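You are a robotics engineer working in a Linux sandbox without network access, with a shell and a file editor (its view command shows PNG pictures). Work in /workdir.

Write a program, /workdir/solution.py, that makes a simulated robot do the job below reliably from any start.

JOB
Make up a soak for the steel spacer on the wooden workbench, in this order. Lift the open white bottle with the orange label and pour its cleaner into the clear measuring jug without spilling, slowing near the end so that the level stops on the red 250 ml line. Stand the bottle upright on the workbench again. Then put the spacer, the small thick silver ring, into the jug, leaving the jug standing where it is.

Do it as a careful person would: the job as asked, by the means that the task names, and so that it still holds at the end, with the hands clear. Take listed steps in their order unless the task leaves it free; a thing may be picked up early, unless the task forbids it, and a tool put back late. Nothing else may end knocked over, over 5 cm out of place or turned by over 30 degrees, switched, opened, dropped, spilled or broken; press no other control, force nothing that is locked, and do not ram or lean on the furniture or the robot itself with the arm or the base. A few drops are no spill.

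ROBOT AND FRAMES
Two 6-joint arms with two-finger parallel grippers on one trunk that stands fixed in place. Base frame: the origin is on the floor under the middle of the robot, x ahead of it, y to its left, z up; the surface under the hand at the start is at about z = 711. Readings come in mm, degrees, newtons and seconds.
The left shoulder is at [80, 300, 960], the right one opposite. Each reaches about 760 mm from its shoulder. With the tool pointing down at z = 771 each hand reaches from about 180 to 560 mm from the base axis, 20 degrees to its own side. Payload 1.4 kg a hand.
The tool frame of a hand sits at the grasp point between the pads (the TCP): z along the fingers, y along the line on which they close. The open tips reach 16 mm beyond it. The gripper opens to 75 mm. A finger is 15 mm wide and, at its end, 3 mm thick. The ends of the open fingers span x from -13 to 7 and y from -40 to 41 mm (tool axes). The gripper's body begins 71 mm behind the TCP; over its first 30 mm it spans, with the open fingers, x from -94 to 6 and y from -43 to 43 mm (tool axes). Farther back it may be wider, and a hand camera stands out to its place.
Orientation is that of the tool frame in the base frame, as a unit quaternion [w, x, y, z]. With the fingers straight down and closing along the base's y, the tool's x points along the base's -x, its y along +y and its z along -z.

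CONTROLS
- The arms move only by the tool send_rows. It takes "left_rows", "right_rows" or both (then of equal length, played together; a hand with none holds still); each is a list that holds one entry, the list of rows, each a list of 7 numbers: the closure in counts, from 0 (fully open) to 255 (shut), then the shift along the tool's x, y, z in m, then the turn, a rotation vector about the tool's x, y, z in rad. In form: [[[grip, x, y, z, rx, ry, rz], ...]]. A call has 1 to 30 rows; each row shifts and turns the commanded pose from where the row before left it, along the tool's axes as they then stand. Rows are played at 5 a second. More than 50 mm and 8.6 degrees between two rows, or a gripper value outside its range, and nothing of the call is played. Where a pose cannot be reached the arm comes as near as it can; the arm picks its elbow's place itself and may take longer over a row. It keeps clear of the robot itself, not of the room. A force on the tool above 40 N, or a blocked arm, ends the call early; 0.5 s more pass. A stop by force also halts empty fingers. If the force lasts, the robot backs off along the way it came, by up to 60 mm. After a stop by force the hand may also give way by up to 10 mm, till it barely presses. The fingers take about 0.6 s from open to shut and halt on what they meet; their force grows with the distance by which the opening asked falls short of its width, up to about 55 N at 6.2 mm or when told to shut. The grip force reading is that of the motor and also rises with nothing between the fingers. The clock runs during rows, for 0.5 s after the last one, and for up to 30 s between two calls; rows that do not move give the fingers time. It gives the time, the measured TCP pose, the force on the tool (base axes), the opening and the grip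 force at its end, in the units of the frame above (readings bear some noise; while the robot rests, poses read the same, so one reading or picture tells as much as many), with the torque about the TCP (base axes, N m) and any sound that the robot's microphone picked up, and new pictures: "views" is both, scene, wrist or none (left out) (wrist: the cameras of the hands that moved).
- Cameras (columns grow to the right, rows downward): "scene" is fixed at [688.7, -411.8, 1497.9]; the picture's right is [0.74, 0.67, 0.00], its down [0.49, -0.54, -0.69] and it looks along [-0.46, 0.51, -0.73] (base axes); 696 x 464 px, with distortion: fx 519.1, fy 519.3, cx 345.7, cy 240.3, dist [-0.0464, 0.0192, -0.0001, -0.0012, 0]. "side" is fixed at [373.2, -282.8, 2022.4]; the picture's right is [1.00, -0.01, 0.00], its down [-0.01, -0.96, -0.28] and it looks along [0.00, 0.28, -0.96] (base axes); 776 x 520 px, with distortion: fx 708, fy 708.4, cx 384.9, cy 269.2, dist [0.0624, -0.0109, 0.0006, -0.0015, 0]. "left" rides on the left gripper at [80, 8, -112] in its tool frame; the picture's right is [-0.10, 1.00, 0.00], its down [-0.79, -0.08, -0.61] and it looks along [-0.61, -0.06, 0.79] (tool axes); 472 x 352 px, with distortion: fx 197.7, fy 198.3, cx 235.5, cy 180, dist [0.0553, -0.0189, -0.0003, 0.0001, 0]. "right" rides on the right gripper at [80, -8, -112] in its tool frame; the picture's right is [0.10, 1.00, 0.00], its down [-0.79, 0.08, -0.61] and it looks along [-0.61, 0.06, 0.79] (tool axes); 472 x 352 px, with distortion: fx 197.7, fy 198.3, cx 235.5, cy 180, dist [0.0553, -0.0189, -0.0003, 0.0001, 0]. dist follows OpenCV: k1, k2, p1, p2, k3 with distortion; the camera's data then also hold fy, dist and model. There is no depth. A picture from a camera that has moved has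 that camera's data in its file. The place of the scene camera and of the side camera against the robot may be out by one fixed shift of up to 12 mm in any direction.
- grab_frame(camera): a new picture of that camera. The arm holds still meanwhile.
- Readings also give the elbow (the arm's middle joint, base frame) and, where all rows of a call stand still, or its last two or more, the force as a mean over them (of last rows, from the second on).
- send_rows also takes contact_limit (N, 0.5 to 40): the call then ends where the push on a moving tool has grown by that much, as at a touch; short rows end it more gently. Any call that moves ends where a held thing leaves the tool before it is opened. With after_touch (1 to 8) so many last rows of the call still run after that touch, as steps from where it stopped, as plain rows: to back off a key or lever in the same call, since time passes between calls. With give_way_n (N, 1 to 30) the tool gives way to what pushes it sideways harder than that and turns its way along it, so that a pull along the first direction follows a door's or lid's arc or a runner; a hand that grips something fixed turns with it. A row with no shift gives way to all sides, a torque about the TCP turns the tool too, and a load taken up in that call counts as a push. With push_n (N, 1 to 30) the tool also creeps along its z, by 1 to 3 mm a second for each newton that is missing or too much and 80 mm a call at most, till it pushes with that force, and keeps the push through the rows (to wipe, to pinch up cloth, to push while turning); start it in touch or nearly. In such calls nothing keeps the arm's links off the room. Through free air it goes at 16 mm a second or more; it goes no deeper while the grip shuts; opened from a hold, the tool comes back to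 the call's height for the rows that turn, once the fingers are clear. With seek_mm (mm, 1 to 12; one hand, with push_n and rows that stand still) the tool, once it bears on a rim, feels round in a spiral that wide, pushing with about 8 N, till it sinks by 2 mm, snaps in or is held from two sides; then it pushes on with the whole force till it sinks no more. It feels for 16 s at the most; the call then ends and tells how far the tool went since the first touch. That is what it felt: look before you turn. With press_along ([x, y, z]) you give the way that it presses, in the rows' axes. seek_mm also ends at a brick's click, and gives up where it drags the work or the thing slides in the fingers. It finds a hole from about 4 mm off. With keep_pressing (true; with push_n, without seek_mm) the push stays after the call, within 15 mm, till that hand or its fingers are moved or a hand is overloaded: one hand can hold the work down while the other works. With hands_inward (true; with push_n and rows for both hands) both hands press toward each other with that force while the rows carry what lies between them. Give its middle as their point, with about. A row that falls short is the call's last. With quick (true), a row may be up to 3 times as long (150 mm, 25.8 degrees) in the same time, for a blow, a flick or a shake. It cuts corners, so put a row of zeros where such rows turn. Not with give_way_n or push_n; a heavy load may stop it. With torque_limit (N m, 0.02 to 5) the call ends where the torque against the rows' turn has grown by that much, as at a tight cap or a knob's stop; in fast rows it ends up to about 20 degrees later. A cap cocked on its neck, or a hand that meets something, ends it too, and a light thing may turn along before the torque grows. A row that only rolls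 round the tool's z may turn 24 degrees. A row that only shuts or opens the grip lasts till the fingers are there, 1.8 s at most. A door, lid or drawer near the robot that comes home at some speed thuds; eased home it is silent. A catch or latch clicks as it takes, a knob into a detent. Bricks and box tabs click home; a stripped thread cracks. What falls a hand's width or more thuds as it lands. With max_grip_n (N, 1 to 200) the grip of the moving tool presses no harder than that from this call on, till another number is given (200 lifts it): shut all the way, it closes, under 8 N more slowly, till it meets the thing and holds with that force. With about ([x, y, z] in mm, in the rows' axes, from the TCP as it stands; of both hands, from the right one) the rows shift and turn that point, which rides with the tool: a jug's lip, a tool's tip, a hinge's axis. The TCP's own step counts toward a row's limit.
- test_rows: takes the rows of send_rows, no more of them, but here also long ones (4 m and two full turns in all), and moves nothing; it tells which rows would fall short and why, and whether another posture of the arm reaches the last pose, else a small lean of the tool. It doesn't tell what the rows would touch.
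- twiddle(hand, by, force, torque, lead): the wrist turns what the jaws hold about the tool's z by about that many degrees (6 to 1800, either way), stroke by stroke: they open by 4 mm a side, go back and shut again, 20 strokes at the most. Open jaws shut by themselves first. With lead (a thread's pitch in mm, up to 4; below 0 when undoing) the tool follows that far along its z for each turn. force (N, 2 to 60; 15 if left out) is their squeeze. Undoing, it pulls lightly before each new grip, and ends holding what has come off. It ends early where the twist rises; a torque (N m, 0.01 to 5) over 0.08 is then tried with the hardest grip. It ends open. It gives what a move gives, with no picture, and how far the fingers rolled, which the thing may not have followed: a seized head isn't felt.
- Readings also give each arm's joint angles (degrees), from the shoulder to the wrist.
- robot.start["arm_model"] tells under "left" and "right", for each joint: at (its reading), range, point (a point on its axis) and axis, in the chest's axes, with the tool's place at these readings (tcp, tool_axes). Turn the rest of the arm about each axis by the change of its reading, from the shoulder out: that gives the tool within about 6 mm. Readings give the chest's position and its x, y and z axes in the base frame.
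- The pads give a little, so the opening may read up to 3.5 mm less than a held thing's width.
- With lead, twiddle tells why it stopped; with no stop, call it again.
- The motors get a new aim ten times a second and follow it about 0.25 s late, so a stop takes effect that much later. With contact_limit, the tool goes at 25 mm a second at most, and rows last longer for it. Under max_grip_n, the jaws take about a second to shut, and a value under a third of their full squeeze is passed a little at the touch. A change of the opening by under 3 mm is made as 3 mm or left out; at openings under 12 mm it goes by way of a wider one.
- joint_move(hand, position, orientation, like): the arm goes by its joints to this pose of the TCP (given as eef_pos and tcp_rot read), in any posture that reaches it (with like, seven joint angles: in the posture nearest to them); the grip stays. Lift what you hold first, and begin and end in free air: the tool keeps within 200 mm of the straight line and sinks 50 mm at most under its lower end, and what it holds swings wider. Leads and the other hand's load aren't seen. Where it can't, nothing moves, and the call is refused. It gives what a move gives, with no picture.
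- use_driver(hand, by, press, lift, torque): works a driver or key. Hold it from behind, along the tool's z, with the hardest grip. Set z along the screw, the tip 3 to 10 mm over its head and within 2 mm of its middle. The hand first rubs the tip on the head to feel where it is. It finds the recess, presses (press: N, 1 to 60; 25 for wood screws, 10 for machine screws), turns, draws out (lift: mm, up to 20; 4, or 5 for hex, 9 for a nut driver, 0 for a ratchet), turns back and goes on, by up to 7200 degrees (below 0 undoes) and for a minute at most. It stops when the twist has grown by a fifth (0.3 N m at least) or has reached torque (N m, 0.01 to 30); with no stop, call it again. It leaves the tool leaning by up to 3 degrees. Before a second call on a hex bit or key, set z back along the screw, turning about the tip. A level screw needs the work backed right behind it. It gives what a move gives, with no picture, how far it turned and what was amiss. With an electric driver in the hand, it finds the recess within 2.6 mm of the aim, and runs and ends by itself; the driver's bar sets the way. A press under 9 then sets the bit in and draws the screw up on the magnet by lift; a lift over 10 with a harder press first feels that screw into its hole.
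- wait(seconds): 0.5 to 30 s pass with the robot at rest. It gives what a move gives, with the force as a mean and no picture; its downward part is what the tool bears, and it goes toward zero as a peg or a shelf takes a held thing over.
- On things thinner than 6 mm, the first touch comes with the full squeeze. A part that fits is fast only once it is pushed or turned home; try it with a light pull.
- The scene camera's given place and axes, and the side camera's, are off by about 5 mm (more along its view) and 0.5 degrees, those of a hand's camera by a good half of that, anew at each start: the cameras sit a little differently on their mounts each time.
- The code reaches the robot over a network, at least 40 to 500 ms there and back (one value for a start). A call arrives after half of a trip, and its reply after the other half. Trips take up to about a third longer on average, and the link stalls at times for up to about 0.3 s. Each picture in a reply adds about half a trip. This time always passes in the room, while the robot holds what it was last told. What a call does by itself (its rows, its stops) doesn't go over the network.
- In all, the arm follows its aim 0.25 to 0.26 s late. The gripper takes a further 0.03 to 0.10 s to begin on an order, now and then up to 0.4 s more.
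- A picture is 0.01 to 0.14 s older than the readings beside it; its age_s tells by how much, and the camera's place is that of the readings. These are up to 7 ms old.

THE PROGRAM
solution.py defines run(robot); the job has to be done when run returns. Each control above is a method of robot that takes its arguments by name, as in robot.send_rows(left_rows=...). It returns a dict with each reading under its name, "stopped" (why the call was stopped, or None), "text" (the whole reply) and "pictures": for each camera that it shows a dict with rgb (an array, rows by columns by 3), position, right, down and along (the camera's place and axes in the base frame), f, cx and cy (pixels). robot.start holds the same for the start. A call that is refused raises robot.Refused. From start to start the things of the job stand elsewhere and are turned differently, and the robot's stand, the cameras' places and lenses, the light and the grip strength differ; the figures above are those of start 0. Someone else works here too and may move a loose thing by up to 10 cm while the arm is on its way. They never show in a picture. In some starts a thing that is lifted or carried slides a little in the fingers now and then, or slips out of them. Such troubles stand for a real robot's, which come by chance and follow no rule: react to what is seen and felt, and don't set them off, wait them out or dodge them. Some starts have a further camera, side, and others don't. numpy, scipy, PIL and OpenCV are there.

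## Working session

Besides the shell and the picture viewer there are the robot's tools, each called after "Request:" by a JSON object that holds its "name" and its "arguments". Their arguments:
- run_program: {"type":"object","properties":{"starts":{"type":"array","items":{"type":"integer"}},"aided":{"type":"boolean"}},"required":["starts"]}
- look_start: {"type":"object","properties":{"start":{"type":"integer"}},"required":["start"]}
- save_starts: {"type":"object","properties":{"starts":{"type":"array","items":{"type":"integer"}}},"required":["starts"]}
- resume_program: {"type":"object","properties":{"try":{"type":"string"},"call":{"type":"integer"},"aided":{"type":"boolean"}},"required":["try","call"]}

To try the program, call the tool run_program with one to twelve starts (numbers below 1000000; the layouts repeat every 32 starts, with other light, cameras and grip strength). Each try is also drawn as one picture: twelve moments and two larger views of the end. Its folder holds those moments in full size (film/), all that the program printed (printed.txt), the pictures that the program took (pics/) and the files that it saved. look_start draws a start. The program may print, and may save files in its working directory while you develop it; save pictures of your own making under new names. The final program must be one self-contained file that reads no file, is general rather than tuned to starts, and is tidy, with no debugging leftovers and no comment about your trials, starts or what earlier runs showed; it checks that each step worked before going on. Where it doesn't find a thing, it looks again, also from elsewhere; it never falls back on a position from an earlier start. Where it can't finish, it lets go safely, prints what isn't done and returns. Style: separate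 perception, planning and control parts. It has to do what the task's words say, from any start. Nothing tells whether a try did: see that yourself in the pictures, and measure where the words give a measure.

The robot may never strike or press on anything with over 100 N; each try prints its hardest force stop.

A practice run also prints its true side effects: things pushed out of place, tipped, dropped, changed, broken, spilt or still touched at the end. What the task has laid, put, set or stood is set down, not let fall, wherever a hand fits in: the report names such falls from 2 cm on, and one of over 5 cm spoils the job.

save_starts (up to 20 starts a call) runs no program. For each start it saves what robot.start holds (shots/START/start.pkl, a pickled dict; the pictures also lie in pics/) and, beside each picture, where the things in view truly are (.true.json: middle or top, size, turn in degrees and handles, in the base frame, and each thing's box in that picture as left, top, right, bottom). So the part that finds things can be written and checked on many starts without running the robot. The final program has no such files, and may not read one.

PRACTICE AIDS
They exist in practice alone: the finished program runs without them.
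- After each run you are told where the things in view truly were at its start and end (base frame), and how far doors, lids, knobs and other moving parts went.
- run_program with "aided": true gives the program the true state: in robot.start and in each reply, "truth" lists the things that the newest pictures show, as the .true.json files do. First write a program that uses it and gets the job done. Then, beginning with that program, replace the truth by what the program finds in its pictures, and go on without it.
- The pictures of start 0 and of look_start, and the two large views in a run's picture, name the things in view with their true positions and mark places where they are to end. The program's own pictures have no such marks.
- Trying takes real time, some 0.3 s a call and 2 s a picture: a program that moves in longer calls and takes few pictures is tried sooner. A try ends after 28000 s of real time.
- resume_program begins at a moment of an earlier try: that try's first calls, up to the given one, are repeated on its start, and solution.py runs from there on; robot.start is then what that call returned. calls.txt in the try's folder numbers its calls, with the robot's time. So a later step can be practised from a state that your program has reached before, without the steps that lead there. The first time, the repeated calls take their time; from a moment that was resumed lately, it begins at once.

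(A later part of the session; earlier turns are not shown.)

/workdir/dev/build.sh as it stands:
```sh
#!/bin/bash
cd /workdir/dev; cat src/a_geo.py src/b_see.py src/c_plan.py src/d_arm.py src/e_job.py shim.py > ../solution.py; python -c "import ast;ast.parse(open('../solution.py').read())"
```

```bash
cd /workdir; sed -n 330,720p dev/src/b_see.py
```

```text
        middle = self.surface(self.pool.level / 2 if self.pool else 3, angle) * [0.6, 0.6, 1]
        return [(middle, lambda c: (coolness(c) if self.pool else bare_floor(c)).mean(1)),
                (self.surface(0, angle) * 1.3, lambda c: ramp(c[..., WARM], 0.15, 0.3).mean(1))]


class Spacer(Loft):
    NAME, TOP = "spacer", 18.0
    BORE = Loft([0, TOP], [6.5, 6.5])
    least_match = 0.25

    def __init__(self):
        super().__init__([0, self.TOP], [17, 17])

    def edges(self, eye, detail=1.0):
        parts = [self.ring(eye, self.TOP, "face", int(40 * detail), "face"),
                 self.BORE.ring(eye, self.TOP, "hole", int(20 * detail), "hole")]
        if norm(eye[:2]) > 0.35 * eye[2]:
            parts += [self.flanks(eye, "shade", 5 / detail), self.ring(eye, 0, "shade", int(24 * detail))]
        return Edges(*parts)

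    def patches(self, eye):
        angle = np.arange(0, 360, 30)
        return [(self.surface(0, angle) * 1.9, lambda c: ramp(woodiness(c).mean(1), 0.1, 0.8)),
                (self.surface(self.TOP, angle) * [0.7, 0.7, 1], lambda c: c[..., WHITE].mean(1))]


class RolledSpacer(Spacer):
    """The spacer on its rim, with its bore along x. Its faces then mirror the wood: the tread and the bore show."""
    ROUND = False
    ROLLED = shift(z=17) @ turn(y=90) @ shift(z=-Spacer.TOP / 2)
    least_match = 0.15

    def edges(self, eye, detail=1.0):
        eye = apply(inv(self.ROLLED), eye)
        angle = heading(eye) + np.arange(-80, 81, 8 / detail)
        rims = [(self.surface(z, angle), self.directions(z, angle)[0], [0, 0, out], "tread")
                for z, out in ((0, -1), (self.TOP, 1))]
        bore = self.BORE.ring(eye, self.TOP * (eye[2] > 0), "tread", int(16 * detail), "tread")
        return Edges(*rims, bore, self.flanks(eye, "tread", 4 / detail)).moved(self.ROLLED)

    def patches(self, eye):
        core = Loft([11, 30], [7, 7]).surface(np.array([[17], [24], [30]]), np.arange(0, 360, 45)).reshape(-1, 3)
        return [(self.surface(0, np.arange(0, 360, 30)) * 2.5, lambda c: ramp(woodiness(c).mean(1), 0.3, 0.9)),
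                (core, lambda c: ramp(ramp(c[..., WARM], 0.4, 0.25).mean(1), 0.1, 0.45))]


class Fingers:
    """The fingers' outline as their own camera sees it, in the plane x = 3 of the tool frame."""
    Z = [19.0, 12, 5, -5, -10, -20, -30, -45, -65]
    OUTER = [3.8, 5.6, 6.8, 8.9, 10.5, 14.5, 18.9, 25.3, 29]
    INNER = [1.5, -0.7, -2.7, -4.8, -5.6, -7.2, -8.8, -11.1, -15]

    def __init__(self, opening):
        self.half = opening / 2

    def side(self, widths, z, sign):
        return np.stack([3 + 0 * z, sign * (self.half + np.interp(-z, -np.array(self.Z), widths)), z], -1)

    def edges(self, eye, detail=1.0):
        parts = []
        for sign in (-1, 1):
            for widths, z, out in ((self.OUTER, np.arange(14, -42, -2.0), 1), (self.INNER, np.arange(14, 3, -2.0), -1)):
                tangents = self.side(widths, z + 1, sign) - self.side(widths, z - 1, sign)
                parts.append((self.side(widths, z, sign), tangents, [0, out * sign, 0], "dark"))
            parts.append((np.tile([3, sign * (self.half + 2.6), 19.5], (4, 1)), [0, 1, 0], [0, 0, 1], "dark"))
        return Edges(*parts)

    def blocks(self):
        z = np.array(self.Z)
        fingers = [np.r_[self.side(self.OUTER, z, sign), self.side(self.INNER, z, sign) - [0, 2 * sign, 0]]
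                   for sign in (-1, 1)]
        return fingers + [np.array([[3, y, z] for y in (-70, 70) for z in (-58, -110)])]


BOTTLE, JUG, SPACER, ROLLED_SPACER = Bottle(), Jug(), Spacer(), RolledSpacer()


def best_of(results):
    """The best of pairs of a result and its quality."""
    return max(results, key=lambda result: result[1])


def peaks(places, scores, count, apart):
    """The best places that lie apart from each other."""
    found = []
    for _ in range(count):
        found.append(places[scores.argmax()])
        scores = scores * (norm(places - found[-1], axis=1) >= apart)
    return found


def fit(pictures, shape, seen_at, sigma, reaches, start=None):
    """Fit the parameters of seen_at(x, picture), the shape's pose in each camera's frame, to the pictures.

    sigma is each parameter's prior spread about zero. Gives the parameters and the share of the edges found.
    """
    sigma = np.array(sigma, float)
    x = np.zeros(len(sigma)) if start is None else np.array(start, float)
    for reach in reaches:
        edges = [shape.edges(inv(seen_at(x, p))[:3, 3]) for p in pictures]
        hits = [p.find_edges(e, seen_at(x, p), reach) for p, e in zip(pictures, edges)]
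        found, normals, strength, in_view = (np.concatenate(part) for part in zip(*hits))

        def misses(x):
            pixels = np.concatenate([p.project(apply(seen_at(x, p), e.points)) for p, e in zip(pictures, edges)])
            return ((pixels - found) * normals).sum(-1)

        spread = max(0.3 * reach, 0.7)
        miss = misses(x)
        slopes = np.stack([(misses(x + 0.01 * step) - miss) / 0.01 for step in np.eye(len(x))], 1)
        change = np.zeros(len(x))
        for _ in range(5):
            weights = strength / (1 + ((miss + slopes @ change) / spread) ** 2) ** 2 / spread ** 2
            change = -np.linalg.solve(slopes.T @ (slopes * weights[:, None]) + np.diag(sigma ** -2),
                                      slopes.T @ (weights * miss) + x / sigma ** 2)
        x = x + change
    return x, float((strength * (abs(misses(x)) < 1.2)).sum() / max(in_view.sum(), 0.5 * len(in_view), 1))


def match_patches(picture, shape, seen, moves):
    """How well the colours in and round the shape suit it, after each move (camera's frame) from `seen`."""
    score = np.ones(len(moves))
    for points, test in shape.patches(inv(seen)[:3, 3]):
        colours = picture.nearest(picture.project(apply_each(moves @ seen, points)))
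        score *= test(colours) * ramp(colours[..., CLEAR].mean(1), 0.1, 0.5)
    return score


def match_edges(picture, shape, seen, moves):
    """How well the picture shows the shape's edges, after each move (camera's frame) from `seen`."""
    edges = shape.edges(inv(seen)[:3, 3], 0.45)
    gap = max(1.8, 3 * picture.focal[0] / seen[2, 3]) * picture.outline(edges, seen)[1]
    pixels = picture.project(apply_each(moves @ seen, edges.points))
    inner, outer = picture.nearest(pixels - gap), picture.nearest(pixels + gap)
    clear = inner[..., CLEAR] * outer[..., CLEAR]
    logs, weights = [], []
    for kind, rows in edges.kinds():
        contrast, suits = EDGE_KINDS[kind]
        i, o = inner[:, rows], outer[:, rows]
        logs.append(np.log(0.03 + np.where(clear[:, rows], contrast(i, o) * suits(i, o), 0.1).mean(1)))
        weights.append(np.sqrt(rows.sum()))
    return np.exp(np.average(logs, 0, weights))


class BenchSearch:
    """Scores a shape at every place of the bench that the arms can reach."""
    CORNER, STEP, CELL, CELLS = np.array([250.0, -480.0]), 5.0, 16, (5, 12)

    @classmethod
    def scores(cls, picture, shape):
        """The best score at each place, and the yaw that gives it."""
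        yaws = np.arange(0, 1 if shape.ROUND else 360, 30)
        score, yaw_at = np.zeros((2, *cls.CELLS, cls.CELL ** 2))
        moves = np.tile(np.eye(4), (cls.CELL ** 2, 1, 1))
        moves[:, :3, 3] = cls.STEP * (np.indices((cls.CELL,) * 2).reshape(2, -1).T - cls.CELL // 2) @ picture.pose[:2, :3]
        for cell in np.ndindex(cls.CELLS):
            seen = inv(picture.pose) @ shift(*cls.CORNER + cls.STEP * cls.CELL * (np.array(cell) + 0.5), BENCH)
            colours = match_patches(picture, shape, seen, moves) * (seen[2, 3] > 100)
            likely = colours > 0.25
            if likely.any():
                edges = np.array([match_edges(picture, shape, seen @ turn(z=yaw), moves[likely]) for yaw in yaws])
                score[cell][likely] = colours[likely] * edges.max(0)
                yaw_at[cell][likely] = yaws[edges.argmax(0)]
        return [a.reshape(*cls.CELLS, cls.CELL, cls.CELL).swapaxes(1, 2).reshape(cls.CELLS[0] * cls.CELL, -1)
                for a in (score, yaw_at)]

    @classmethod
    def best(cls, pictures, shape, maps):
        """The pose that the pictures and their score maps agree on, its score and whether it stands out."""
        slack = [5 if picture.fixed else 19 for picture in pictures]
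        spread = [cv2.dilate(score, np.ones((size, size))) * (1 if picture.fixed else 0.6)
                  for picture, size, (score, _) in zip(pictures, slack, maps)]
        total = sum(a ** 2 for a in spread)
        places = cls.CORNER + cls.STEP * np.moveaxis(np.indices(total.shape), 0, -1)
        peak = np.unravel_index(cv2.blur(total, (3, 3)).argmax(), total.shape)
        away = norm(places - places[peak], axis=-1)
        finds = []
        for picture, size, (score, yaw_at) in zip(pictures, slack, maps):
            index = np.unravel_index((score * (away < 4 * size + 5)).argmax(), score.shape)
            if score[index] > 0.2 and away[index] < 4 * size + 5:
                pose, quality = refine_on_bench(picture, shape, shift(*places[index], BENCH) @ turn(z=yaw_at[index]))
                finds.append((quality ** 2 * (1 if picture.fixed else 0.1), pose))
        if not finds:
            return None, 0.0, False
        weights = np.array([weight for weight, _ in finds]) + 1e-6
        pose = finds[weights.argmax()][1].copy()
        pose[:2, 3] = np.average([found[:2, 3] for _, found in finds], 0, weights)
        least = 0.07 * sum(picture.fixed for picture in pictures)
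        return pose, total[peak], bool(total[peak] > max(least, 1.7 * total[away > 90].max()))


def refine_on_bench(picture, shape, guess):
    """The place and yaw of a thing that stands on the bench near the guess."""
    def stands_at(x):
        return shift(x[0], x[1]) @ guess @ turn(z=x[2])

    def seen_at(x, picture):
        return inv(picture.pose @ twist(np.r_[0, 0, x[3], x[4:7]])) @ stands_at(x)

    sigma = [15, 15, 0.01 if shape.ROUND else 20, 6] + ([0.01, 0.01, 0.5] if picture.fixed else [1, 1, 2])
    x, quality = best_of(fit([picture], variant, seen_at, sigma, (4, 3, 2, 2), [0, 0, angle, 0, 0, 0, 0])
                         for variant in shape.variants() for angle in ((0,) if shape.ROUND else (-15, 15)))
    return stands_at(x), quality


def locate(picture, shape, guess, mm, degrees):
    """A thing's pose as a hand camera sees it, which may be off the guess by about so many mm and degrees.

    The pose holds in the frame of that arm's readings, so their errors drop out when the hand is sent there.
    """
    seen = inv(picture.pose) @ guess
    tall = shape.TOP > 50
    sweep = 2.5 * degrees + np.degrees(2 * mm / norm(seen[:3, 3] + seen[:3, 2] * shape.TOP / 2))
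    angles = np.linspace(-sweep, sweep, 2 * int(sweep / 0.9) + 1)
    rolls = (-1.2 * degrees, 0, 1.2 * degrees) if tall and degrees > 2 else (0,)
    turns = np.stack(np.meshgrid(angles, angles, rolls), -1).reshape(-1, 3)
    scores = np.max([match_edges(picture, variant, seen, turn_each(turns)) for variant in shape.variants()], 0)
    starts = peaks(turns, scores * np.exp(-0.3 * (turns ** 2).sum(1) / sweep ** 2), 3, 2)

    def seen_at(x, picture):
        return turn(*x[:3]) @ seen @ shift(*x[3:6]) @ turn(z=x[6])

    sigma = [degrees] * 3 + [mm, mm, min(mm, 6), 0.01 if shape.ROUND else 2 * degrees]
    reaches = (6, 5, 4, 3, 2, 2) if tall else (4, 3, 3, 2)
    x, quality = best_of(fit([picture], variant, seen_at, sigma, reaches, np.r_[start, 0, 0, 0, 0])
                         for start in starts for variant in shape.variants())
    return picture.pose @ seen_at(x, picture), quality


def bared(before, after, points):
    """The share of a thing, given by points, that has given way to bare wood between two pictures of a camera at rest."""
    then, now = (abs(cv2.blur(p.maps[..., WARM], (3, 3)) - 0.5) for p in (before, after))
    covered = before.patch(points) & (then > 0.1) & (before.maps[..., CLEAR] * after.maps[..., CLEAR] > 0)
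    wood = (then - now > 0.08) & (now < 0.12) & (after.maps[..., GREEN] > 0.3)
    return float(without_specks(wood & covered).sum() / max(covered.sum(), 150))


def drift(before, after, points, reach=14):
    """By how many pixels the patch round these points has shifted between two pictures, and how alike it is there."""
    rows, columns = np.nonzero(before.patch(points, margin=5))
    then, now = (cv2.blur(np.clip(p.maps[..., WARM], -0.1, 0.9), (3, 3)) for p in (before, after))
    steps = np.indices((reach + 1,) * 2).reshape(2, -1).T * 2 - reach
    then, now = then[rows, columns], np.pad(now, reach, "edge")[rows + reach + steps[:, :1], columns + reach + steps[:, 1:]]
    likeness = unit(now - now.mean(1, keepdims=True)) @ unit(then - then.mean())
    return float(norm(steps[likeness.argmax()])), float(likeness.max())


def sunk_ring(picture, jug):
    """How clearly a ring of the spacer's size shines through the liquid in the jug."""
    offsets = 2.0 * (np.indices((41, 41)).reshape(2, -1).T - 20)
    centres = np.pad(offsets[norm(offsets, axis=1) < 41], ((0, 0), (0, 1)))[:, None] + [0, 0, Pool.FLOOR + Spacer.TOP]
    circle = Loft([0, 1], [1, 1]).surface(0, np.arange(0, 360, 20))
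    colours = [picture.between(picture.project(apply(inv(picture.pose) @ jug, centres + radius * circle)))
               for radius in (2, 12, 23)]
    bore, ring, around = (c[..., BLUE] - c[..., RED] for c in colours)
    return float(np.minimum(np.percentile(ring - around, 25, axis=1), 2 * (ring - bore).mean(1)).max())


class SpacerTrail:
    """Follows the spacer by what has changed since the fixed cameras' pictures in which it was found."""

    def __init__(self, pictures, jug, spacer):
        self.first, self.points = pictures, apply(spacer, SPACER.hull())
        self.rings = [sunk_ring(picture, jug) for picture in pictures]

    def news(self, pictures):
        return [picture.news(first, self.points) for picture, first in zip(pictures, self.first)]

    def in_jug(self, pictures, jug):
        note("ring", *[sunk_ring(picture, jug) for picture in pictures])
        return any(sunk_ring(picture, jug) > max(ring + 0.05, 0.1) for picture, ring in zip(pictures, self.rings))

    def on_bench(self, pictures, jug):
        """The shape in which it shows on the bench, if it does."""
        news = self.news(pictures)
        finds = {shape: BenchSearch.best(news, shape, [BenchSearch.scores(picture, shape) for picture in news])
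                 for shape in (SPACER, ROLLED_SPACER)}
        shape = max(finds, key=lambda shape: finds[shape][1])
        pose, _, sure = finds[shape]
        return shape if sure and norm((pose - jug)[:2, 3]) > 68 else None


def calibrate_mount(pictures, tools, opening):
    """How a hand camera truly sits on its mount, from the fingers that it sees."""
    mounts = {picture: inv(picture.pose) @ tool for picture, tool in zip(pictures, tools)}
    x, quality = best_of(fit(pictures, Fingers(opening), lambda x, p: inv(twist(x)) @ mounts[p], [3, 3, 3, 0.3, 0.3, 0.3],
                             (7, 5, 3, 2, 2), [side, 0, 0, 0, 0, 0]) for side in (-3, 0, 3))
    return twist(x if quality > 0.25 else np.zeros(6))


def locate_held(pictures, guess):
    """The carried bottle's pose as the fixed cameras see it."""
    shifts = 4.0 * (np.indices((15, 15, 11)).reshape(3, -1).T - [7, 7, 5])
    scores = np.zeros(len(shifts))
    for picture in pictures:
        moves = np.tile(np.eye(4), (len(shifts), 1, 1))
        moves[:, :3, 3] = shifts @ picture.pose[:3, :3]
        scores += np.max([match_edges(picture, variant, inv(picture.pose) @ guess, moves) for variant in BOTTLE.variants()], 0)
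    starts = peaks(shifts, scores * np.exp(-0.5 * ((shifts / [40, 40, 25]) ** 2).sum(1)), 4, 10)
    middle = apply(guess, np.array([0, 0, BOTTLE.TOP / 2]))

    def lies_at(x):
        return shift(*middle) @ twist(x) @ shift(*-middle) @ guess

    x, quality = best_of(fit(pictures, variant, lambda x, p: inv(p.pose) @ lies_at(x), [12, 12, 4, 3, 3, 3],
                             (6, 4, 3, 2, 2), np.r_[start, 0, 0, 0]) for start in starts for variant in BOTTLE.variants())
    return lies_at(x), quality


class Gauge:
    """Reads how much the jug holds, from a hand camera that rests beside it.

    A puddle is told by its spread. A pool is fitted whole, which also gives the jug's exact place. Near the line
    only its surface counts, with the jug where the running pool had it: the floor's edge is vague in a calm pool.
    """
    LEAST_MATCH, FULL_PUDDLE, PLACED_BY = 0.33, 32.0, 195.0

    def __init__(self, picture, jug, shape):
        self.first, self.jug, self.pool, self.first_puddle = picture, jug, shape.pool, shape.puddle
        self.places = []

    def _disc(self, radius):
        return apply(self.jug, Loft([0, 10], [radius, radius]).surface(Pool.FLOOR, np.arange(0, 360, 10)))

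    def _seen(self, picture, place):
        return turn(*place[:3]) @ inv(picture.pose) @ self.jug @ shift(*place[3:6])

    def wet_share(self, picture):
        """How much of the jug's floor has been wetted since the first picture."""
        now, first = picture.maps, self.first.maps
        darker_or_blue = (now[..., RED] < 0.85 * first[..., RED]) | (now[..., WARM] < -0.05)
        wet = (now[..., WARM] < np.minimum(first[..., WARM] - 0.12, 0.06)) & darker_or_blue
        return without_specks(wet)[self.first.patch(self._disc(75))].sum() / self.first.patch(self._disc(Pool.RADIUS)).sum()

    def jug_moved(self, picture):
        if self.pool or self.wet_share(picture) > 0.02:
            return bared(self.first, picture, self._disc(35)) > 0.25
        pixels, likeness = drift(self.first, picture, apply(self.jug, JUG.hull(10)))
        note("drift", pixels, likeness)
        return pixels > 9 or likeness < 0.6

    def _fit_pool(self, picture, place, level):
        for reaches in ((5, 3), (2, 2)):
            def seen_at(x, picture):
                stretch = np.diag([1, 1, 1 + x[6] / (level - Pool.FLOOR), 1])
                return self._seen(picture, x) @ shift(z=Pool.FLOOR) @ stretch @ shift(z=-Pool.FLOOR)

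            x, quality = fit([picture], Pool(level), seen_at, [3, 3, 3, 15, 15, 8, 5], reaches, np.r_[place, 0])
            place, level = x[:6], max(level + x[6], Pool.FLOOR + 2)
        return (place, level), quality

    def _fit_surface(self, picture, level):
        seen = self._seen(picture, np.mean(self.places, 0))
        return level + fit([picture], Surface(level), lambda x, _: seen @ shift(z=x[0]), [5], (3, 2, 2))[0][0]

    def _guesses(self, picture):
        """Rough places and levels that may suit the pool."""
        angles = np.linspace(-7, 7, 19)
        turns = np.stack(np.meshgrid(angles, angles, [0]), -1).reshape(-1, 3)
        seen, guesses = inv(picture.pose) @ self.jug, []
        for away in (-20, 0, 20):
            offset = away * unit(seen[:3, 3]) @ seen[:3, :3]
            for level in range(8, 50 if self.pool else 24, 4):
                scores = match_edges(picture, Pool(level), seen @ shift(*offset), turn_each(turns))
                guesses.append((scores.max(), np.r_[turns[scores.argmax()], offset], level))
        return [guess[1:] for guess in sorted(guesses, key=lambda guess: -guess[0])[:3]]

    def _find_pool(self, picture):
        quality = 0.0
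        if self.places:
            found, quality = best_of(self._fit_pool(picture, self.places[-1], self.pool.level + rise) for rise in (0, 5, 12))
        if quality < self.LEAST_MATCH:
            found, quality = best_of(self._fit_pool(picture, *guess) for guess in self._guesses(picture))
        place, level = found
        note("gauge", inv(picture.pose) @ self.jug, place, level, quality)
        if quality < self.LEAST_MATCH or level < Pool.FLOOR + 4:
            return False
        if Pool(level).volume < self.PLACED_BY or not self.places:
            self.places = self.places[-2:] + [place]
        else:
            level = self._fit_surface(picture, level)
        self.pool = Pool(level)
        return True

    def read(self, picture):
        """The volume in ml, or None where it cannot be told."""
        wet = self.wet_share(picture) + self.first_puddle / self.FULL_PUDDLE
        if (self.pool or wet > 0.5) and self._find_pool(picture):
            return self.pool.volume
        return None if self.pool or wet > 1.2 else self.FULL_PUDDLE * wet
```

```bash
cd /workdir; cat dev/src/c_plan.py dev/src/d_arm.py
```

```text
# ======================================================================================
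# Planning
# ======================================================================================

OPEN = 75.0
SAFE_HEIGHT = BENCH + 300
BODY_GRIP = tool_pose([-4, 0, 128], 0, 28)
NECK_HEIGHT = 228.0
SPACER_OPENING = 62.0


def hand_points(opening):
    """Points all over the hand, in the tool frame."""
    return np.concatenate([np.linspace(block[:, None], block[None], 5).reshape(-1, 3)
                           for block in Chain.hand_blocks(opening)])


def clearance(points, thing, radius, height):
    """How far points stay from an upright cylinder round a thing."""
    out = norm(points[:, :2] - thing[:2, 3], axis=1) - radius
    up = points[:, 2] - BENCH - height
    return float(np.where((out > 0) & (up > 0), np.hypot(out, up), np.maximum(out, up)).min())


def jug_clearance(points, jug):
    """The clearance from the jug, where its handle counts for less since it is on one side only."""
    return min(clearance(points, jug, 62, JUG.TOP), 20 + 0.5 * clearance(points, jug, JUG.HANDLE_REACH, 135))


def reachable(chain, pose, leeway):
    """The tool pose, with its heading and pitch changed within the leeway by as little as the joints ask."""
    def changed(swing, pitch):
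        return shift(*pose[:3, 3]) @ turn(z=swing) @ shift(*-pose[:3, 3]) @ pose @ turn(y=pitch)

    outward = np.clip(wrap(chain.radial(pose[:3, 3]) - heading(pose[:, 2])), -leeway / 2, leeway / 2)
    changes = [(swing, pitch) for swing in np.linspace(0, outward, 1 + int(abs(outward) / 8))
               for pitch in np.arange(-2 * int(leeway / 4), leeway / 8, 2.0)]
    best = pose
    for change in sorted(changes, key=norm):
        if chain.margin(best) >= 0:
            break
        best = max(best, changed(*change), key=chain.margin)
    return best


def look_pose(chain, index=0):
    """Poses high over the bench: the first is out of the fixed cameras' way, the others give new views."""
    x, y, azimuth = ((310, 420, 25), (340, 190, 45), (430, 330, 55), (330, 300, -10))[index]
    side = np.sign(chain.base[1])
    return reachable(chain, tool_pose([x, side * y, SAFE_HEIGHT + 10], -side * azimuth, 62), 100)


def body_approach():
    """The tool poses on the way to the bottle's flat sides, in the bottle's frame."""
    return [shift(-back, 0, up) @ BODY_GRIP for back, up in ((85, 140), (85, 35), (65, 10), (40, 0), (0, 0))]


def plan_bottle_grip(chain, bottle, jug):
    """The bottle's pose with x heading away from the hand, and by how much it first has to be turned."""
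    def facing(azimuth):
        return shift(*bottle[:3, 3]) @ turn(z=azimuth)

    def room(azimuth):
        poses = [facing(azimuth) @ pose for pose in body_approach()[1:] + [shift(z=70) @ BODY_GRIP]]
        gap = min(jug_clearance(apply(pose, hand_points(OPEN)), jug) for pose in poses[::2])
        return min(min(chain.margin(pose) for pose in poses), gap - 25, 25)

    azimuths = chain.radial(bottle[:3, 3]) + np.arange(15, 70, 4)
    rooms = [room(azimuth) for azimuth in azimuths]
    best = azimuths[np.argmax(np.convolve(rooms, [1, 2, 1], "same"))]
    as_it_stands = best + wrap(heading(bottle[:, 0]) - best, 180)
    will_do = as_it_stands > 5 and room(as_it_stands) >= min(4, max(rooms) - 7)
    return facing(as_it_stands), 0.0 if will_do else best - as_it_stands


def plan_neck_approach(chain, bottle, angle):
    """The tool poses on the way to a grip by which the bottle can be turned by this angle, in its frame."""
    neck = bottle[:3, 3] + [0, 0, NECK_HEIGHT]

    def room(azimuth, pitch):
        return min(chain.margin(tool_pose(neck + [0, 0, up], azimuth + a, pitch)) for a in (0, angle) for up in (0, 60))

    options = [(chain.radial(neck) - angle / 2 + off, pitch) for pitch in (55, 48, 40) for off in (0, -10, 10)]
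    grip = inv(bottle) @ tool_pose(neck, *max(options, key=lambda option: min(room(*option), 8)))
    return [shift(z=up) @ grip @ shift(z=-back) for back, up in ((70, 25), (35, 0), (0, 0))]


def plan_watch(chain, jug):
    """The tool poses on the way to where a hand camera sees the jug's side, in the jug's frame."""
    def poses(azimuth):
        return [turn(z=azimuth) @ tool_pose([-145, 0, up], 0, 28) for up in (225, 100)]

    def value(azimuth):
        return min(*(chain.margin(jug @ pose) for pose in poses(azimuth)), 8) - 0.1 * abs(azimuth + 75)

    return poses(max(range(-110, 11, 5), key=value))


def plan_neck_turn(bottle, grip, angle):
    """The tool poses that turn the bottle and ease it a little away from the bench's front edge."""
    return [shift(8 * share) @ bottle @ turn(z=angle * share) @ grip for share in np.linspace(0, 1, 7)[1:]]


def plan_stand(stand, home, jug):
    """How to put the bottle down: where it first stood, unless the jug has come too near."""
    away = home - jug[:3, 3]
    return shift(*home - stand[:3, 3] + max(135 - norm(away), 0) * unit(away)) @ stand


class PourPath:
    """The bottle's poses from over its stand to over the jug, and as it tips there."""
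    SKEW, AIM_TILT, MOST_TILT = 50.0, 42.0, 112.0
    LIP = shift(16.5 * np.cos(np.radians(SKEW)), 16.5 * np.sin(np.radians(SKEW)), BOTTLE.TOP)
    GAP, OVER_CLUTTER, OVER_JUG = 24.0, BENCH + 76, BENCH + JUG.TOP + 20

    def __init__(self, chain, stand, jug):
        self.stand, self.jug = stand, jug
        self.points = np.r_[BOTTLE.hull(), apply(BODY_GRIP, hand_points(60))]

        def value(direction):
            self.direction = direction
            room = min(chain.margin(self.at(tilt) @ BODY_GRIP) for tilt in (10, 25, 42, 60, 80, 100, 112))
            return min(room, 20) - 0.1 * abs(direction - 105)

        self.direction = max(range(60, 151, 10), key=value)

    def at(self, tilt, lowest=OVER_CLUTTER):
        """The bottle's pose at a tilt: as low as its clearance from the jug and the things on the bench allows."""
        share = min(tilt / self.AIM_TILT, 1.0)
        first = self.jug[:3, 3] - (self.stand @ self.LIP)[:3, 3]
        bearing = self.direction + (1 - share) * wrap(heading(first) - self.direction)
        back = (1 - share) * norm(first[:2]) + share * np.interp(tilt, [self.AIM_TILT, 65], [22, 10])
        skew = share * self.SKEW + (1 - share) * wrap(self.direction - heading(self.stand[:, 0]))
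        pose = (shift(*self.jug[:2, 3]) @ turn(z=bearing) @ shift(-back) @ turn(z=self.direction - bearing)
                @ turn(y=tilt) @ turn(z=-skew) @ inv(self.LIP))
        points = apply(pose, self.points)
        out = norm(points[:, :2] - self.jug[:2, 3], axis=1)
        floor = BENCH + self.GAP + np.maximum(JUG.TOP - 3 * np.maximum(out - 80, 0), 133 - 3 * np.maximum(out - 110, 0))
        return shift(z=(np.maximum(floor, lowest) - points[:, 2]).max()) @ pose

    def between(self, start, end, lowest=OVER_CLUTTER):
        return [self.at(tilt, lowest) for tilt in np.linspace(start, end, 2 + int(abs(end - start) / 6))[1:]]


class Dosing:
    """Chooses tilt steps from the readings of the volume, so that the flow slows as the level nears the line.

    At each tilt, YIELDS tells the ml that one more degree lets out and HEADS by how much it raises the flow's root.
    """
    TARGET, SLACK = 250.0, 7.0
    FASTEST, SLOWEST, AFTERFLOW = 13.0, 2.5, 1.2
    TILTS = [45, 60, 70, 78, 85, 92, 100, 110]
    YIELDS = [3, 6, 11, 20, 30, 28, 18, 8]
    HEADS = [0.3, 0.5, 0.7, 0.9, 1.0, 1.0, 0.8, 0.6]

    def __init__(self):
        self.times, self.volumes = [], []
        self.highest = self.flowed_at = None
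        self.leap = 1.0

    def record(self, time, tilt, volume):
        self.times, self.volumes = self.times[-2:] + [time], self.volumes[-2:] + [volume]
        if self.highest is None:
            self.highest = volume
        if volume > self.highest + 3:
            self.highest, self.flowed_at, self.leap = volume, tilt, 1.0

    def restart(self):
        """Begin a new go; after each that stays dry, the next may tip much farther."""
        self.times, self.volumes, self.highest = [], [], None
        self.flowed_at, self.leap = self.flowed_at + self.leap, 2 * self.leap

    @property
    def flow(self):
        return max(np.polyfit(self.times, self.volumes, 1)[0], 0.0) if len(self.times) > 1 else 0.0

    @property
    def period(self):
        return float(np.clip(np.diff(self.times).mean(), 0.8, 2.5)) if len(self.times) > 1 else 1.0

    @property
    def enough(self):
        """Whether tipping back now leaves the level nearest to the line; a running pool reads a little high."""
        coming = self.flow * (self.AFTERFLOW + self.period / 2)
        return self.volumes[-1] + coming >= self.TARGET + (5 if self.flow > 1 else -5)

    def stalled(self, tilt):
        """Whether the stream has broken off and stays off: tipping on would let it loose in a gush."""
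        return self.flowed_at is not None and tilt > self.flowed_at + 2.2

    def step(self, tilt):
        """Make up for what runs out, and bring the flow to what suits the rest."""
        flow, rest = self.flow, self.TARGET - self.volumes[-1] - self.period * self.flow
        wanted = np.clip(self.SLOWEST + rest / 7, self.SLOWEST, self.FASTEST)
        upkeep = min(wanted, flow) * self.period / np.interp(tilt, self.TILTS, self.YIELDS)
        gain = 0.3 if self.flowed_at else 0.35
        change = gain * (np.sqrt(wanted) - np.sqrt(flow)) / np.interp(tilt, self.TILTS, self.HEADS)
        too_fast = flow > 2 * wanted + 3
        return float(np.clip(2 * change, -6, 0) if too_fast else np.clip(upkeep + change, 0, 3))


def plan_spacer_approach(chain, spacer, jug, bottle):
    """The tool poses on the way to a grip on the spacer that keeps the hand and the joints clear, in its frame."""
    points = hand_points(SPACER_OPENING)

    def pose(option):
        return tool_pose(spacer[:3, 3] + [0, 0, 20], chain.radial(spacer[:3, 3]) + option[0], option[1])

    def value(option):
        joints = min(chain.margin(shift(z=up) @ pose(option)) for up in (0, 110))
        room = min(jug_clearance(apply(pose(option), points), jug), clearance(apply(pose(option), points), bottle, 50, 250))
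        return min(room, 40) + 3 * min(joints, 3) - 0.05 * abs(option[0]) - 0.2 * abs(option[1] - 70)

    grip = pose(max(((azimuth, pitch) for azimuth in range(-80, 81, 10) for pitch in (70, 62, 54, 46)), key=value))
    return [inv(spacer) @ shift(z=up) @ grip for up in (110, 55, 22, 0)]


def plan_release(chain, jug):
    """The tool poses on the way into the jug, as deep as the hand stays off the rim, in the jug's frame."""
    def poses(pitch):
        facing = shift(*jug[:3, 3]) @ turn(z=chain.radial(jug[:3, 3]))
        return [facing @ tool_pose([4, 0, height], 0, pitch) for height in (214, 180, 115)]

    pitch = max((64, 60, 56, 52, 48), key=lambda pitch: min(*map(chain.margin, poses(pitch)), 5))
    return [inv(jug) @ pose for pose in poses(pitch)]

# ======================================================================================
# Control
# ======================================================================================

class Link:
    """The robot's controls, with the newest readings."""

    def __init__(self, robot):
        self.robot = robot
        self.readings = robot.start
        self.fixed_cameras = [name for name in ("side", "scene") if name in robot.start["pictures"]]

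    def play(self, side, rows, **options):
        try:
            self.readings = self.robot.send_rows(**{side + "_rows": [rows]}, **options)
        except self.robot.Refused as refusal:
            raise Trouble(f"a move was refused ({refusal})")
        return self.readings["stopped"]

    def wait(self, seconds):
        self.readings = self.robot.wait(seconds=seconds)

    def frame(self, camera):
        return self.robot.grab_frame(camera=camera)["pictures"][camera]


class Arm:
    """One arm. Its joints are springs with friction, so the command has to lead the wanted pose."""
    STIFFNESS = np.radians([80, 80, 80, 10, 10, 10])
    FRICTION = np.array([0.15, 0.5, 0.45, 0.3, 0.45, 0.4])
    TOLERANCE = np.array([0.1, 0.15, 0.15, 0.3, 0.3, 0.4])
    MOST_LEAD = np.array([1.5, 2.5, 2.5, 4.0, 4.0, 4.0])
    SHUT = 255

    def __init__(self, link, side):
        self.link, self.side, self.chain = link, side, Chain(side)
        self.goal = self.command = self.pose
        self.lead = np.zeros(6)
        self.weight, self.weight_at = 0.0, np.zeros(3)
        self.closure, self.way_out = 0, None

    @property
    def pose(self):
        w, x, y, z = self.link.readings[self.side + "_tcp_rot"]
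        pose = shift(*self.link.readings[self.side + "_eef_pos"])
        pose[:3, :3] = Rotation.from_quat([x, y, z, w]).as_matrix()
        return pose

    @property
    def opening(self):
        return self.link.readings[self.side + "_grip_width"]

    def sag(self, q):
        """Joint deflections under one newton of load."""
        point = apply(self.chain.frames(q)[-1], self.weight_at)
        return self.chain.weight_torques(q, point) / self.STIFFNESS

    def _command_for(self, goal, weight, lead):
        q = self.chain.joints(goal)
        if np.isnan(q[0]):
            raise Trouble("a pose is out of reach")
        return self.chain.frames(q + lead - weight * self.sag(q))[-1]

    def _play(self, commands, **options):
        for first in range(0, len(commands), 30):
            rows = []
            for command in commands[first:first + 30]:
                step = untwist(inv(self.command) @ command)
                rows.append([self.closure, *map(float, np.r_[step[:3] / 1000, np.radians(step[3:])])])
                self.command = command
            stopped = self.link.play(self.side, rows, **options)
            if stopped:
                self._start_afresh()
                raise Trouble(f"a move ended early ({stopped})")

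    def _start_afresh(self):
        """After a stop, the robot is commanded to where the arm stands."""
        self.goal = self.command = self.pose
        self.weight, self.lead = self.weight if self.opening > 10 else 0.0, np.zeros(6)

    def move(self, *goals, speed=150.0, spin=30.0, weight=None, lead=None, **options):
        """Go straight through the goals; the borne weight and the lead change on the way."""
        path, change = [], 0 if weight is None else abs(weight - self.weight)
        for goal in goals:
            start = path[-1] if path else self.goal
            mm, degrees = distance(start, goal)
            count = int(np.ceil(5 * max(mm / speed, degrees / spin, 1e-3 + 0.25 * change)))
            path += [blend(start, goal, (i + 1) / count) for i in range(count)]
        weights = np.linspace(self.weight, self.weight if weight is None else weight, len(path) + 1)[1:]
        leads = np.linspace(self.lead, np.zeros(6) if lead is None else lead, len(path) + 1)[1:]
        commands = [self._command_for(*step) for step in zip(path, weights, leads)]
        self.goal, self.weight, self.lead = path[-1], weights[-1], leads[-1]
        self._play(commands, **options)

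    def _lead_toward(self, goal):
        """The lead that takes each joint from where it rests to the goal."""
        now = self.chain.joints(self.pose)
        way = self.chain.joints(goal) - now
        held = self.chain.joints(self.goal) + self.lead - now
        sign = np.sign(way)
        pulling = sign * np.maximum(sign * held, self.FRICTION)
        return np.nan_to_num(np.clip(np.where(abs(way) > self.TOLERANCE, pulling, held), -self.MOST_LEAD, self.MOST_LEAD))

    def place(self, goal, speed=60.0, spin=15.0, rounds=3, within=1.5):
        """Go to a pose and work off what friction leaves of the way."""
        for _ in range(rounds):
            self.move(goal, speed=speed, spin=spin, lead=self._lead_toward(goal))
            mm, degrees = distance(self.pose, goal)
            if mm < within and degrees < 0.6 * within:
                break

    def travel(self, goal, height=SAFE_HEIGHT):
        """Go up, across at a safe height and down to the goal."""
        def over(pose):
            return [reachable(self.chain, shift(z=up) @ pose, up) for up in np.arange(height - pose[2, 3], 10, -45.0)[::-1]]

        if max(distance(self.goal, goal)) > 1:
            self.move(*over(self.goal), *over(goal)[::-1], goal)

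    def weigh(self):
        """Take the borne weight from how far the joints sag."""
        q = self.chain.joints(self.goal)
        sag = self.sag(q) / self.FRICTION
        left = np.nan_to_num(self.chain.joints(self.pose) - q - self.lead) / self.FRICTION
        self.move(self.goal, weight=float(np.clip(self.weight + sag @ left / (sag @ sag), 0, 12)))

    def touch_down(self, most):
        """Sink in small steps until the bench bears what the hand holds."""
        for _ in range(int(most / 6)):
            height = self.pose[2, 3]
            self.move(shift(z=-6) @ self.goal, speed=20, lead=self.lead)
            note("down", height, self.pose[2, 3])
            if height - self.pose[2, 3] < 2.5:
                return
        raise Trouble("the bench was not met")

    def relax(self):
        """Take the strain out of the joints, so that nothing springs when the fingers open."""
        self.move(self.pose, weight=0.0, speed=30, spin=10)

    def grip(self, closure, force=200):
        self.closure = closure
        self._play([self.command] * 4, max_grip_n=force)

    def holds(self, widths):
        return self.closure == self.SHUT and widths[0] < self.opening < widths[1]

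    def withdraw(self, play=16):
        """Open by so many mm, leave by the way that the hand came and go up to the look pose."""
        if self.closure == self.SHUT:
            self.relax()
            self.grip(self.closure_for(self.opening + play))
        if self.way_out is not None:
            way_out, self.way_out = self.way_out, None
            self.place(self.goal @ way_out, speed=80, rounds=1)
        self.closure = 0
        self.travel(look_pose(self.chain))

    def closure_for(self, opening):
        return int(self.SHUT * max(1 - opening / OPEN, 0))
```

```bash
cd /workdir; bash dev/build.sh; cat dev/tl.py; cat dev/st.py
```

```text
from data import *;G=mod('a_geo','b_see','c_plan');globals().update(G)
skip=set((sys.argv[2] if len(sys.argv)>2 else 'pour,gauge,drift,bared').split(','))
for run in sys.argv[1].split(','):
    d,log,notes=runlog(run);print('==',run);last={};N={}
    for n in notes: N.setdefault(n[0],[]).append(n)
    for i,l in enumerate(log):
        o=[]
        for t in l[2].get('truth') or []:
            k={'bath cleaner bottle':'B','measuring jug':'J','thick steel spacer':'S'}.get(t['name'])
            if not k: continue
            v=np.array([*t['centre'],t.get('yaw',0),t.get('tilt',0)])
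            if k=='B' and v[2]>845: last[k]=v;continue
            if k not in last or abs(v-last[k]).max()>1.5: o.append(k+str(v.astype(int).tolist()).replace(' ',''));last[k]=v
        if l[2].get('stopped'): o.append('STOP '+l[2]['stopped'])
        for n in N.get(i,[]):
            if n[1] in skip: continue
            if n[1]=='look': o.append('%s q%.2f t%.0f %s'%(n[2][0],n[4+1],tilt_of(n[4]),str(n[4][:3,3].astype(int).tolist()).replace(' ','')))
            elif n[1]=='find': o.append('find %s %s %s%d'%(n[2],n[3] is not None and np.r_[n[3][:2,3],heading(n[3][:,0])].astype(int).tolist(),'' if n[4] else 'UNSURE ',n[5]))
            elif n[1]=='held':
                t=truth_at(log,i).get('bath cleaner bottle');m=apply(n[2],np.array([0,0,124.]))
                o.append('held q%.2f corr%s %.0f° err%s %.0f°'%(n[3],(m-apply(n[4],np.array([0,0,124.]))).astype(int).tolist(),distance(n[2],n[4])[1],(m-t['centre']).astype(int).tolist(),tilt_of(n[2])-t.get('tilt',0)) if 'truth' in log[0][2] else 'held q%.2f'%n[3])
            elif n[1]=='down': o.append('d%.1f'%(n[2]-n[3]))
            else: o.append(' '.join(('%.2f' if abs(x)<1 else '%.1f')%x if isinstance(x,float) else str(x) for x in n[1:]))
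        if o: print(i,' '.join(o),end=' | ')
    print()
from data import *;G=mod('a_geo','b_see','c_plan');globals().update(G)
for d in sorted(glob.glob('/workdir/runs/%s_*'%sys.argv[1]),key=lambda d:int(d.split('start')[-1])):
    d,log,notes=runlog(d.split('/')[-1]+'/..'*0) if 0 else (d,*pickle.load(open(d+'/log.pkl','rb')))
    K=lambda k:[n for n in notes if n[1]==k];q=lambda s,f=None:min([n[5] for n in K('look') if n[2]==s and (f is None or bool(n[7])==f)]+[9])
    b=sorted(max(n[3:]) for n in K('bared'))
    print(d.split('_')[-1],'cams',len([k for k in log[0][2] if 0])+(2 if glob.glob(d+'/pics/000_side.png') else 1),'q b%.2f j%.2f jF%.2f s%.2f'%(q('bottle'),q('jug',False),q('jug',True),q('spacer')),'held%.2f'%min([n[3] for n in K('held')]+[9]),'g%.2f'%np.median([n[5] for n in K('gauge')]+[0]),'bared',['%.2f'%x for x in b[-2:]],'drift %.0f/%.2f'%(max([n[2] for n in K('drift')]+[0]),min([n[3] for n in K('drift')]+[1])),'unsure',[(n[2],n[5]) for n in K('find') if n[5]],'ring',['%.2f'%max(n[2:]) for n in K('ring')],'turns',len(K('neck')),'t%.0f'%max([tilt_of(n[4]) for n in K('look')]))
```

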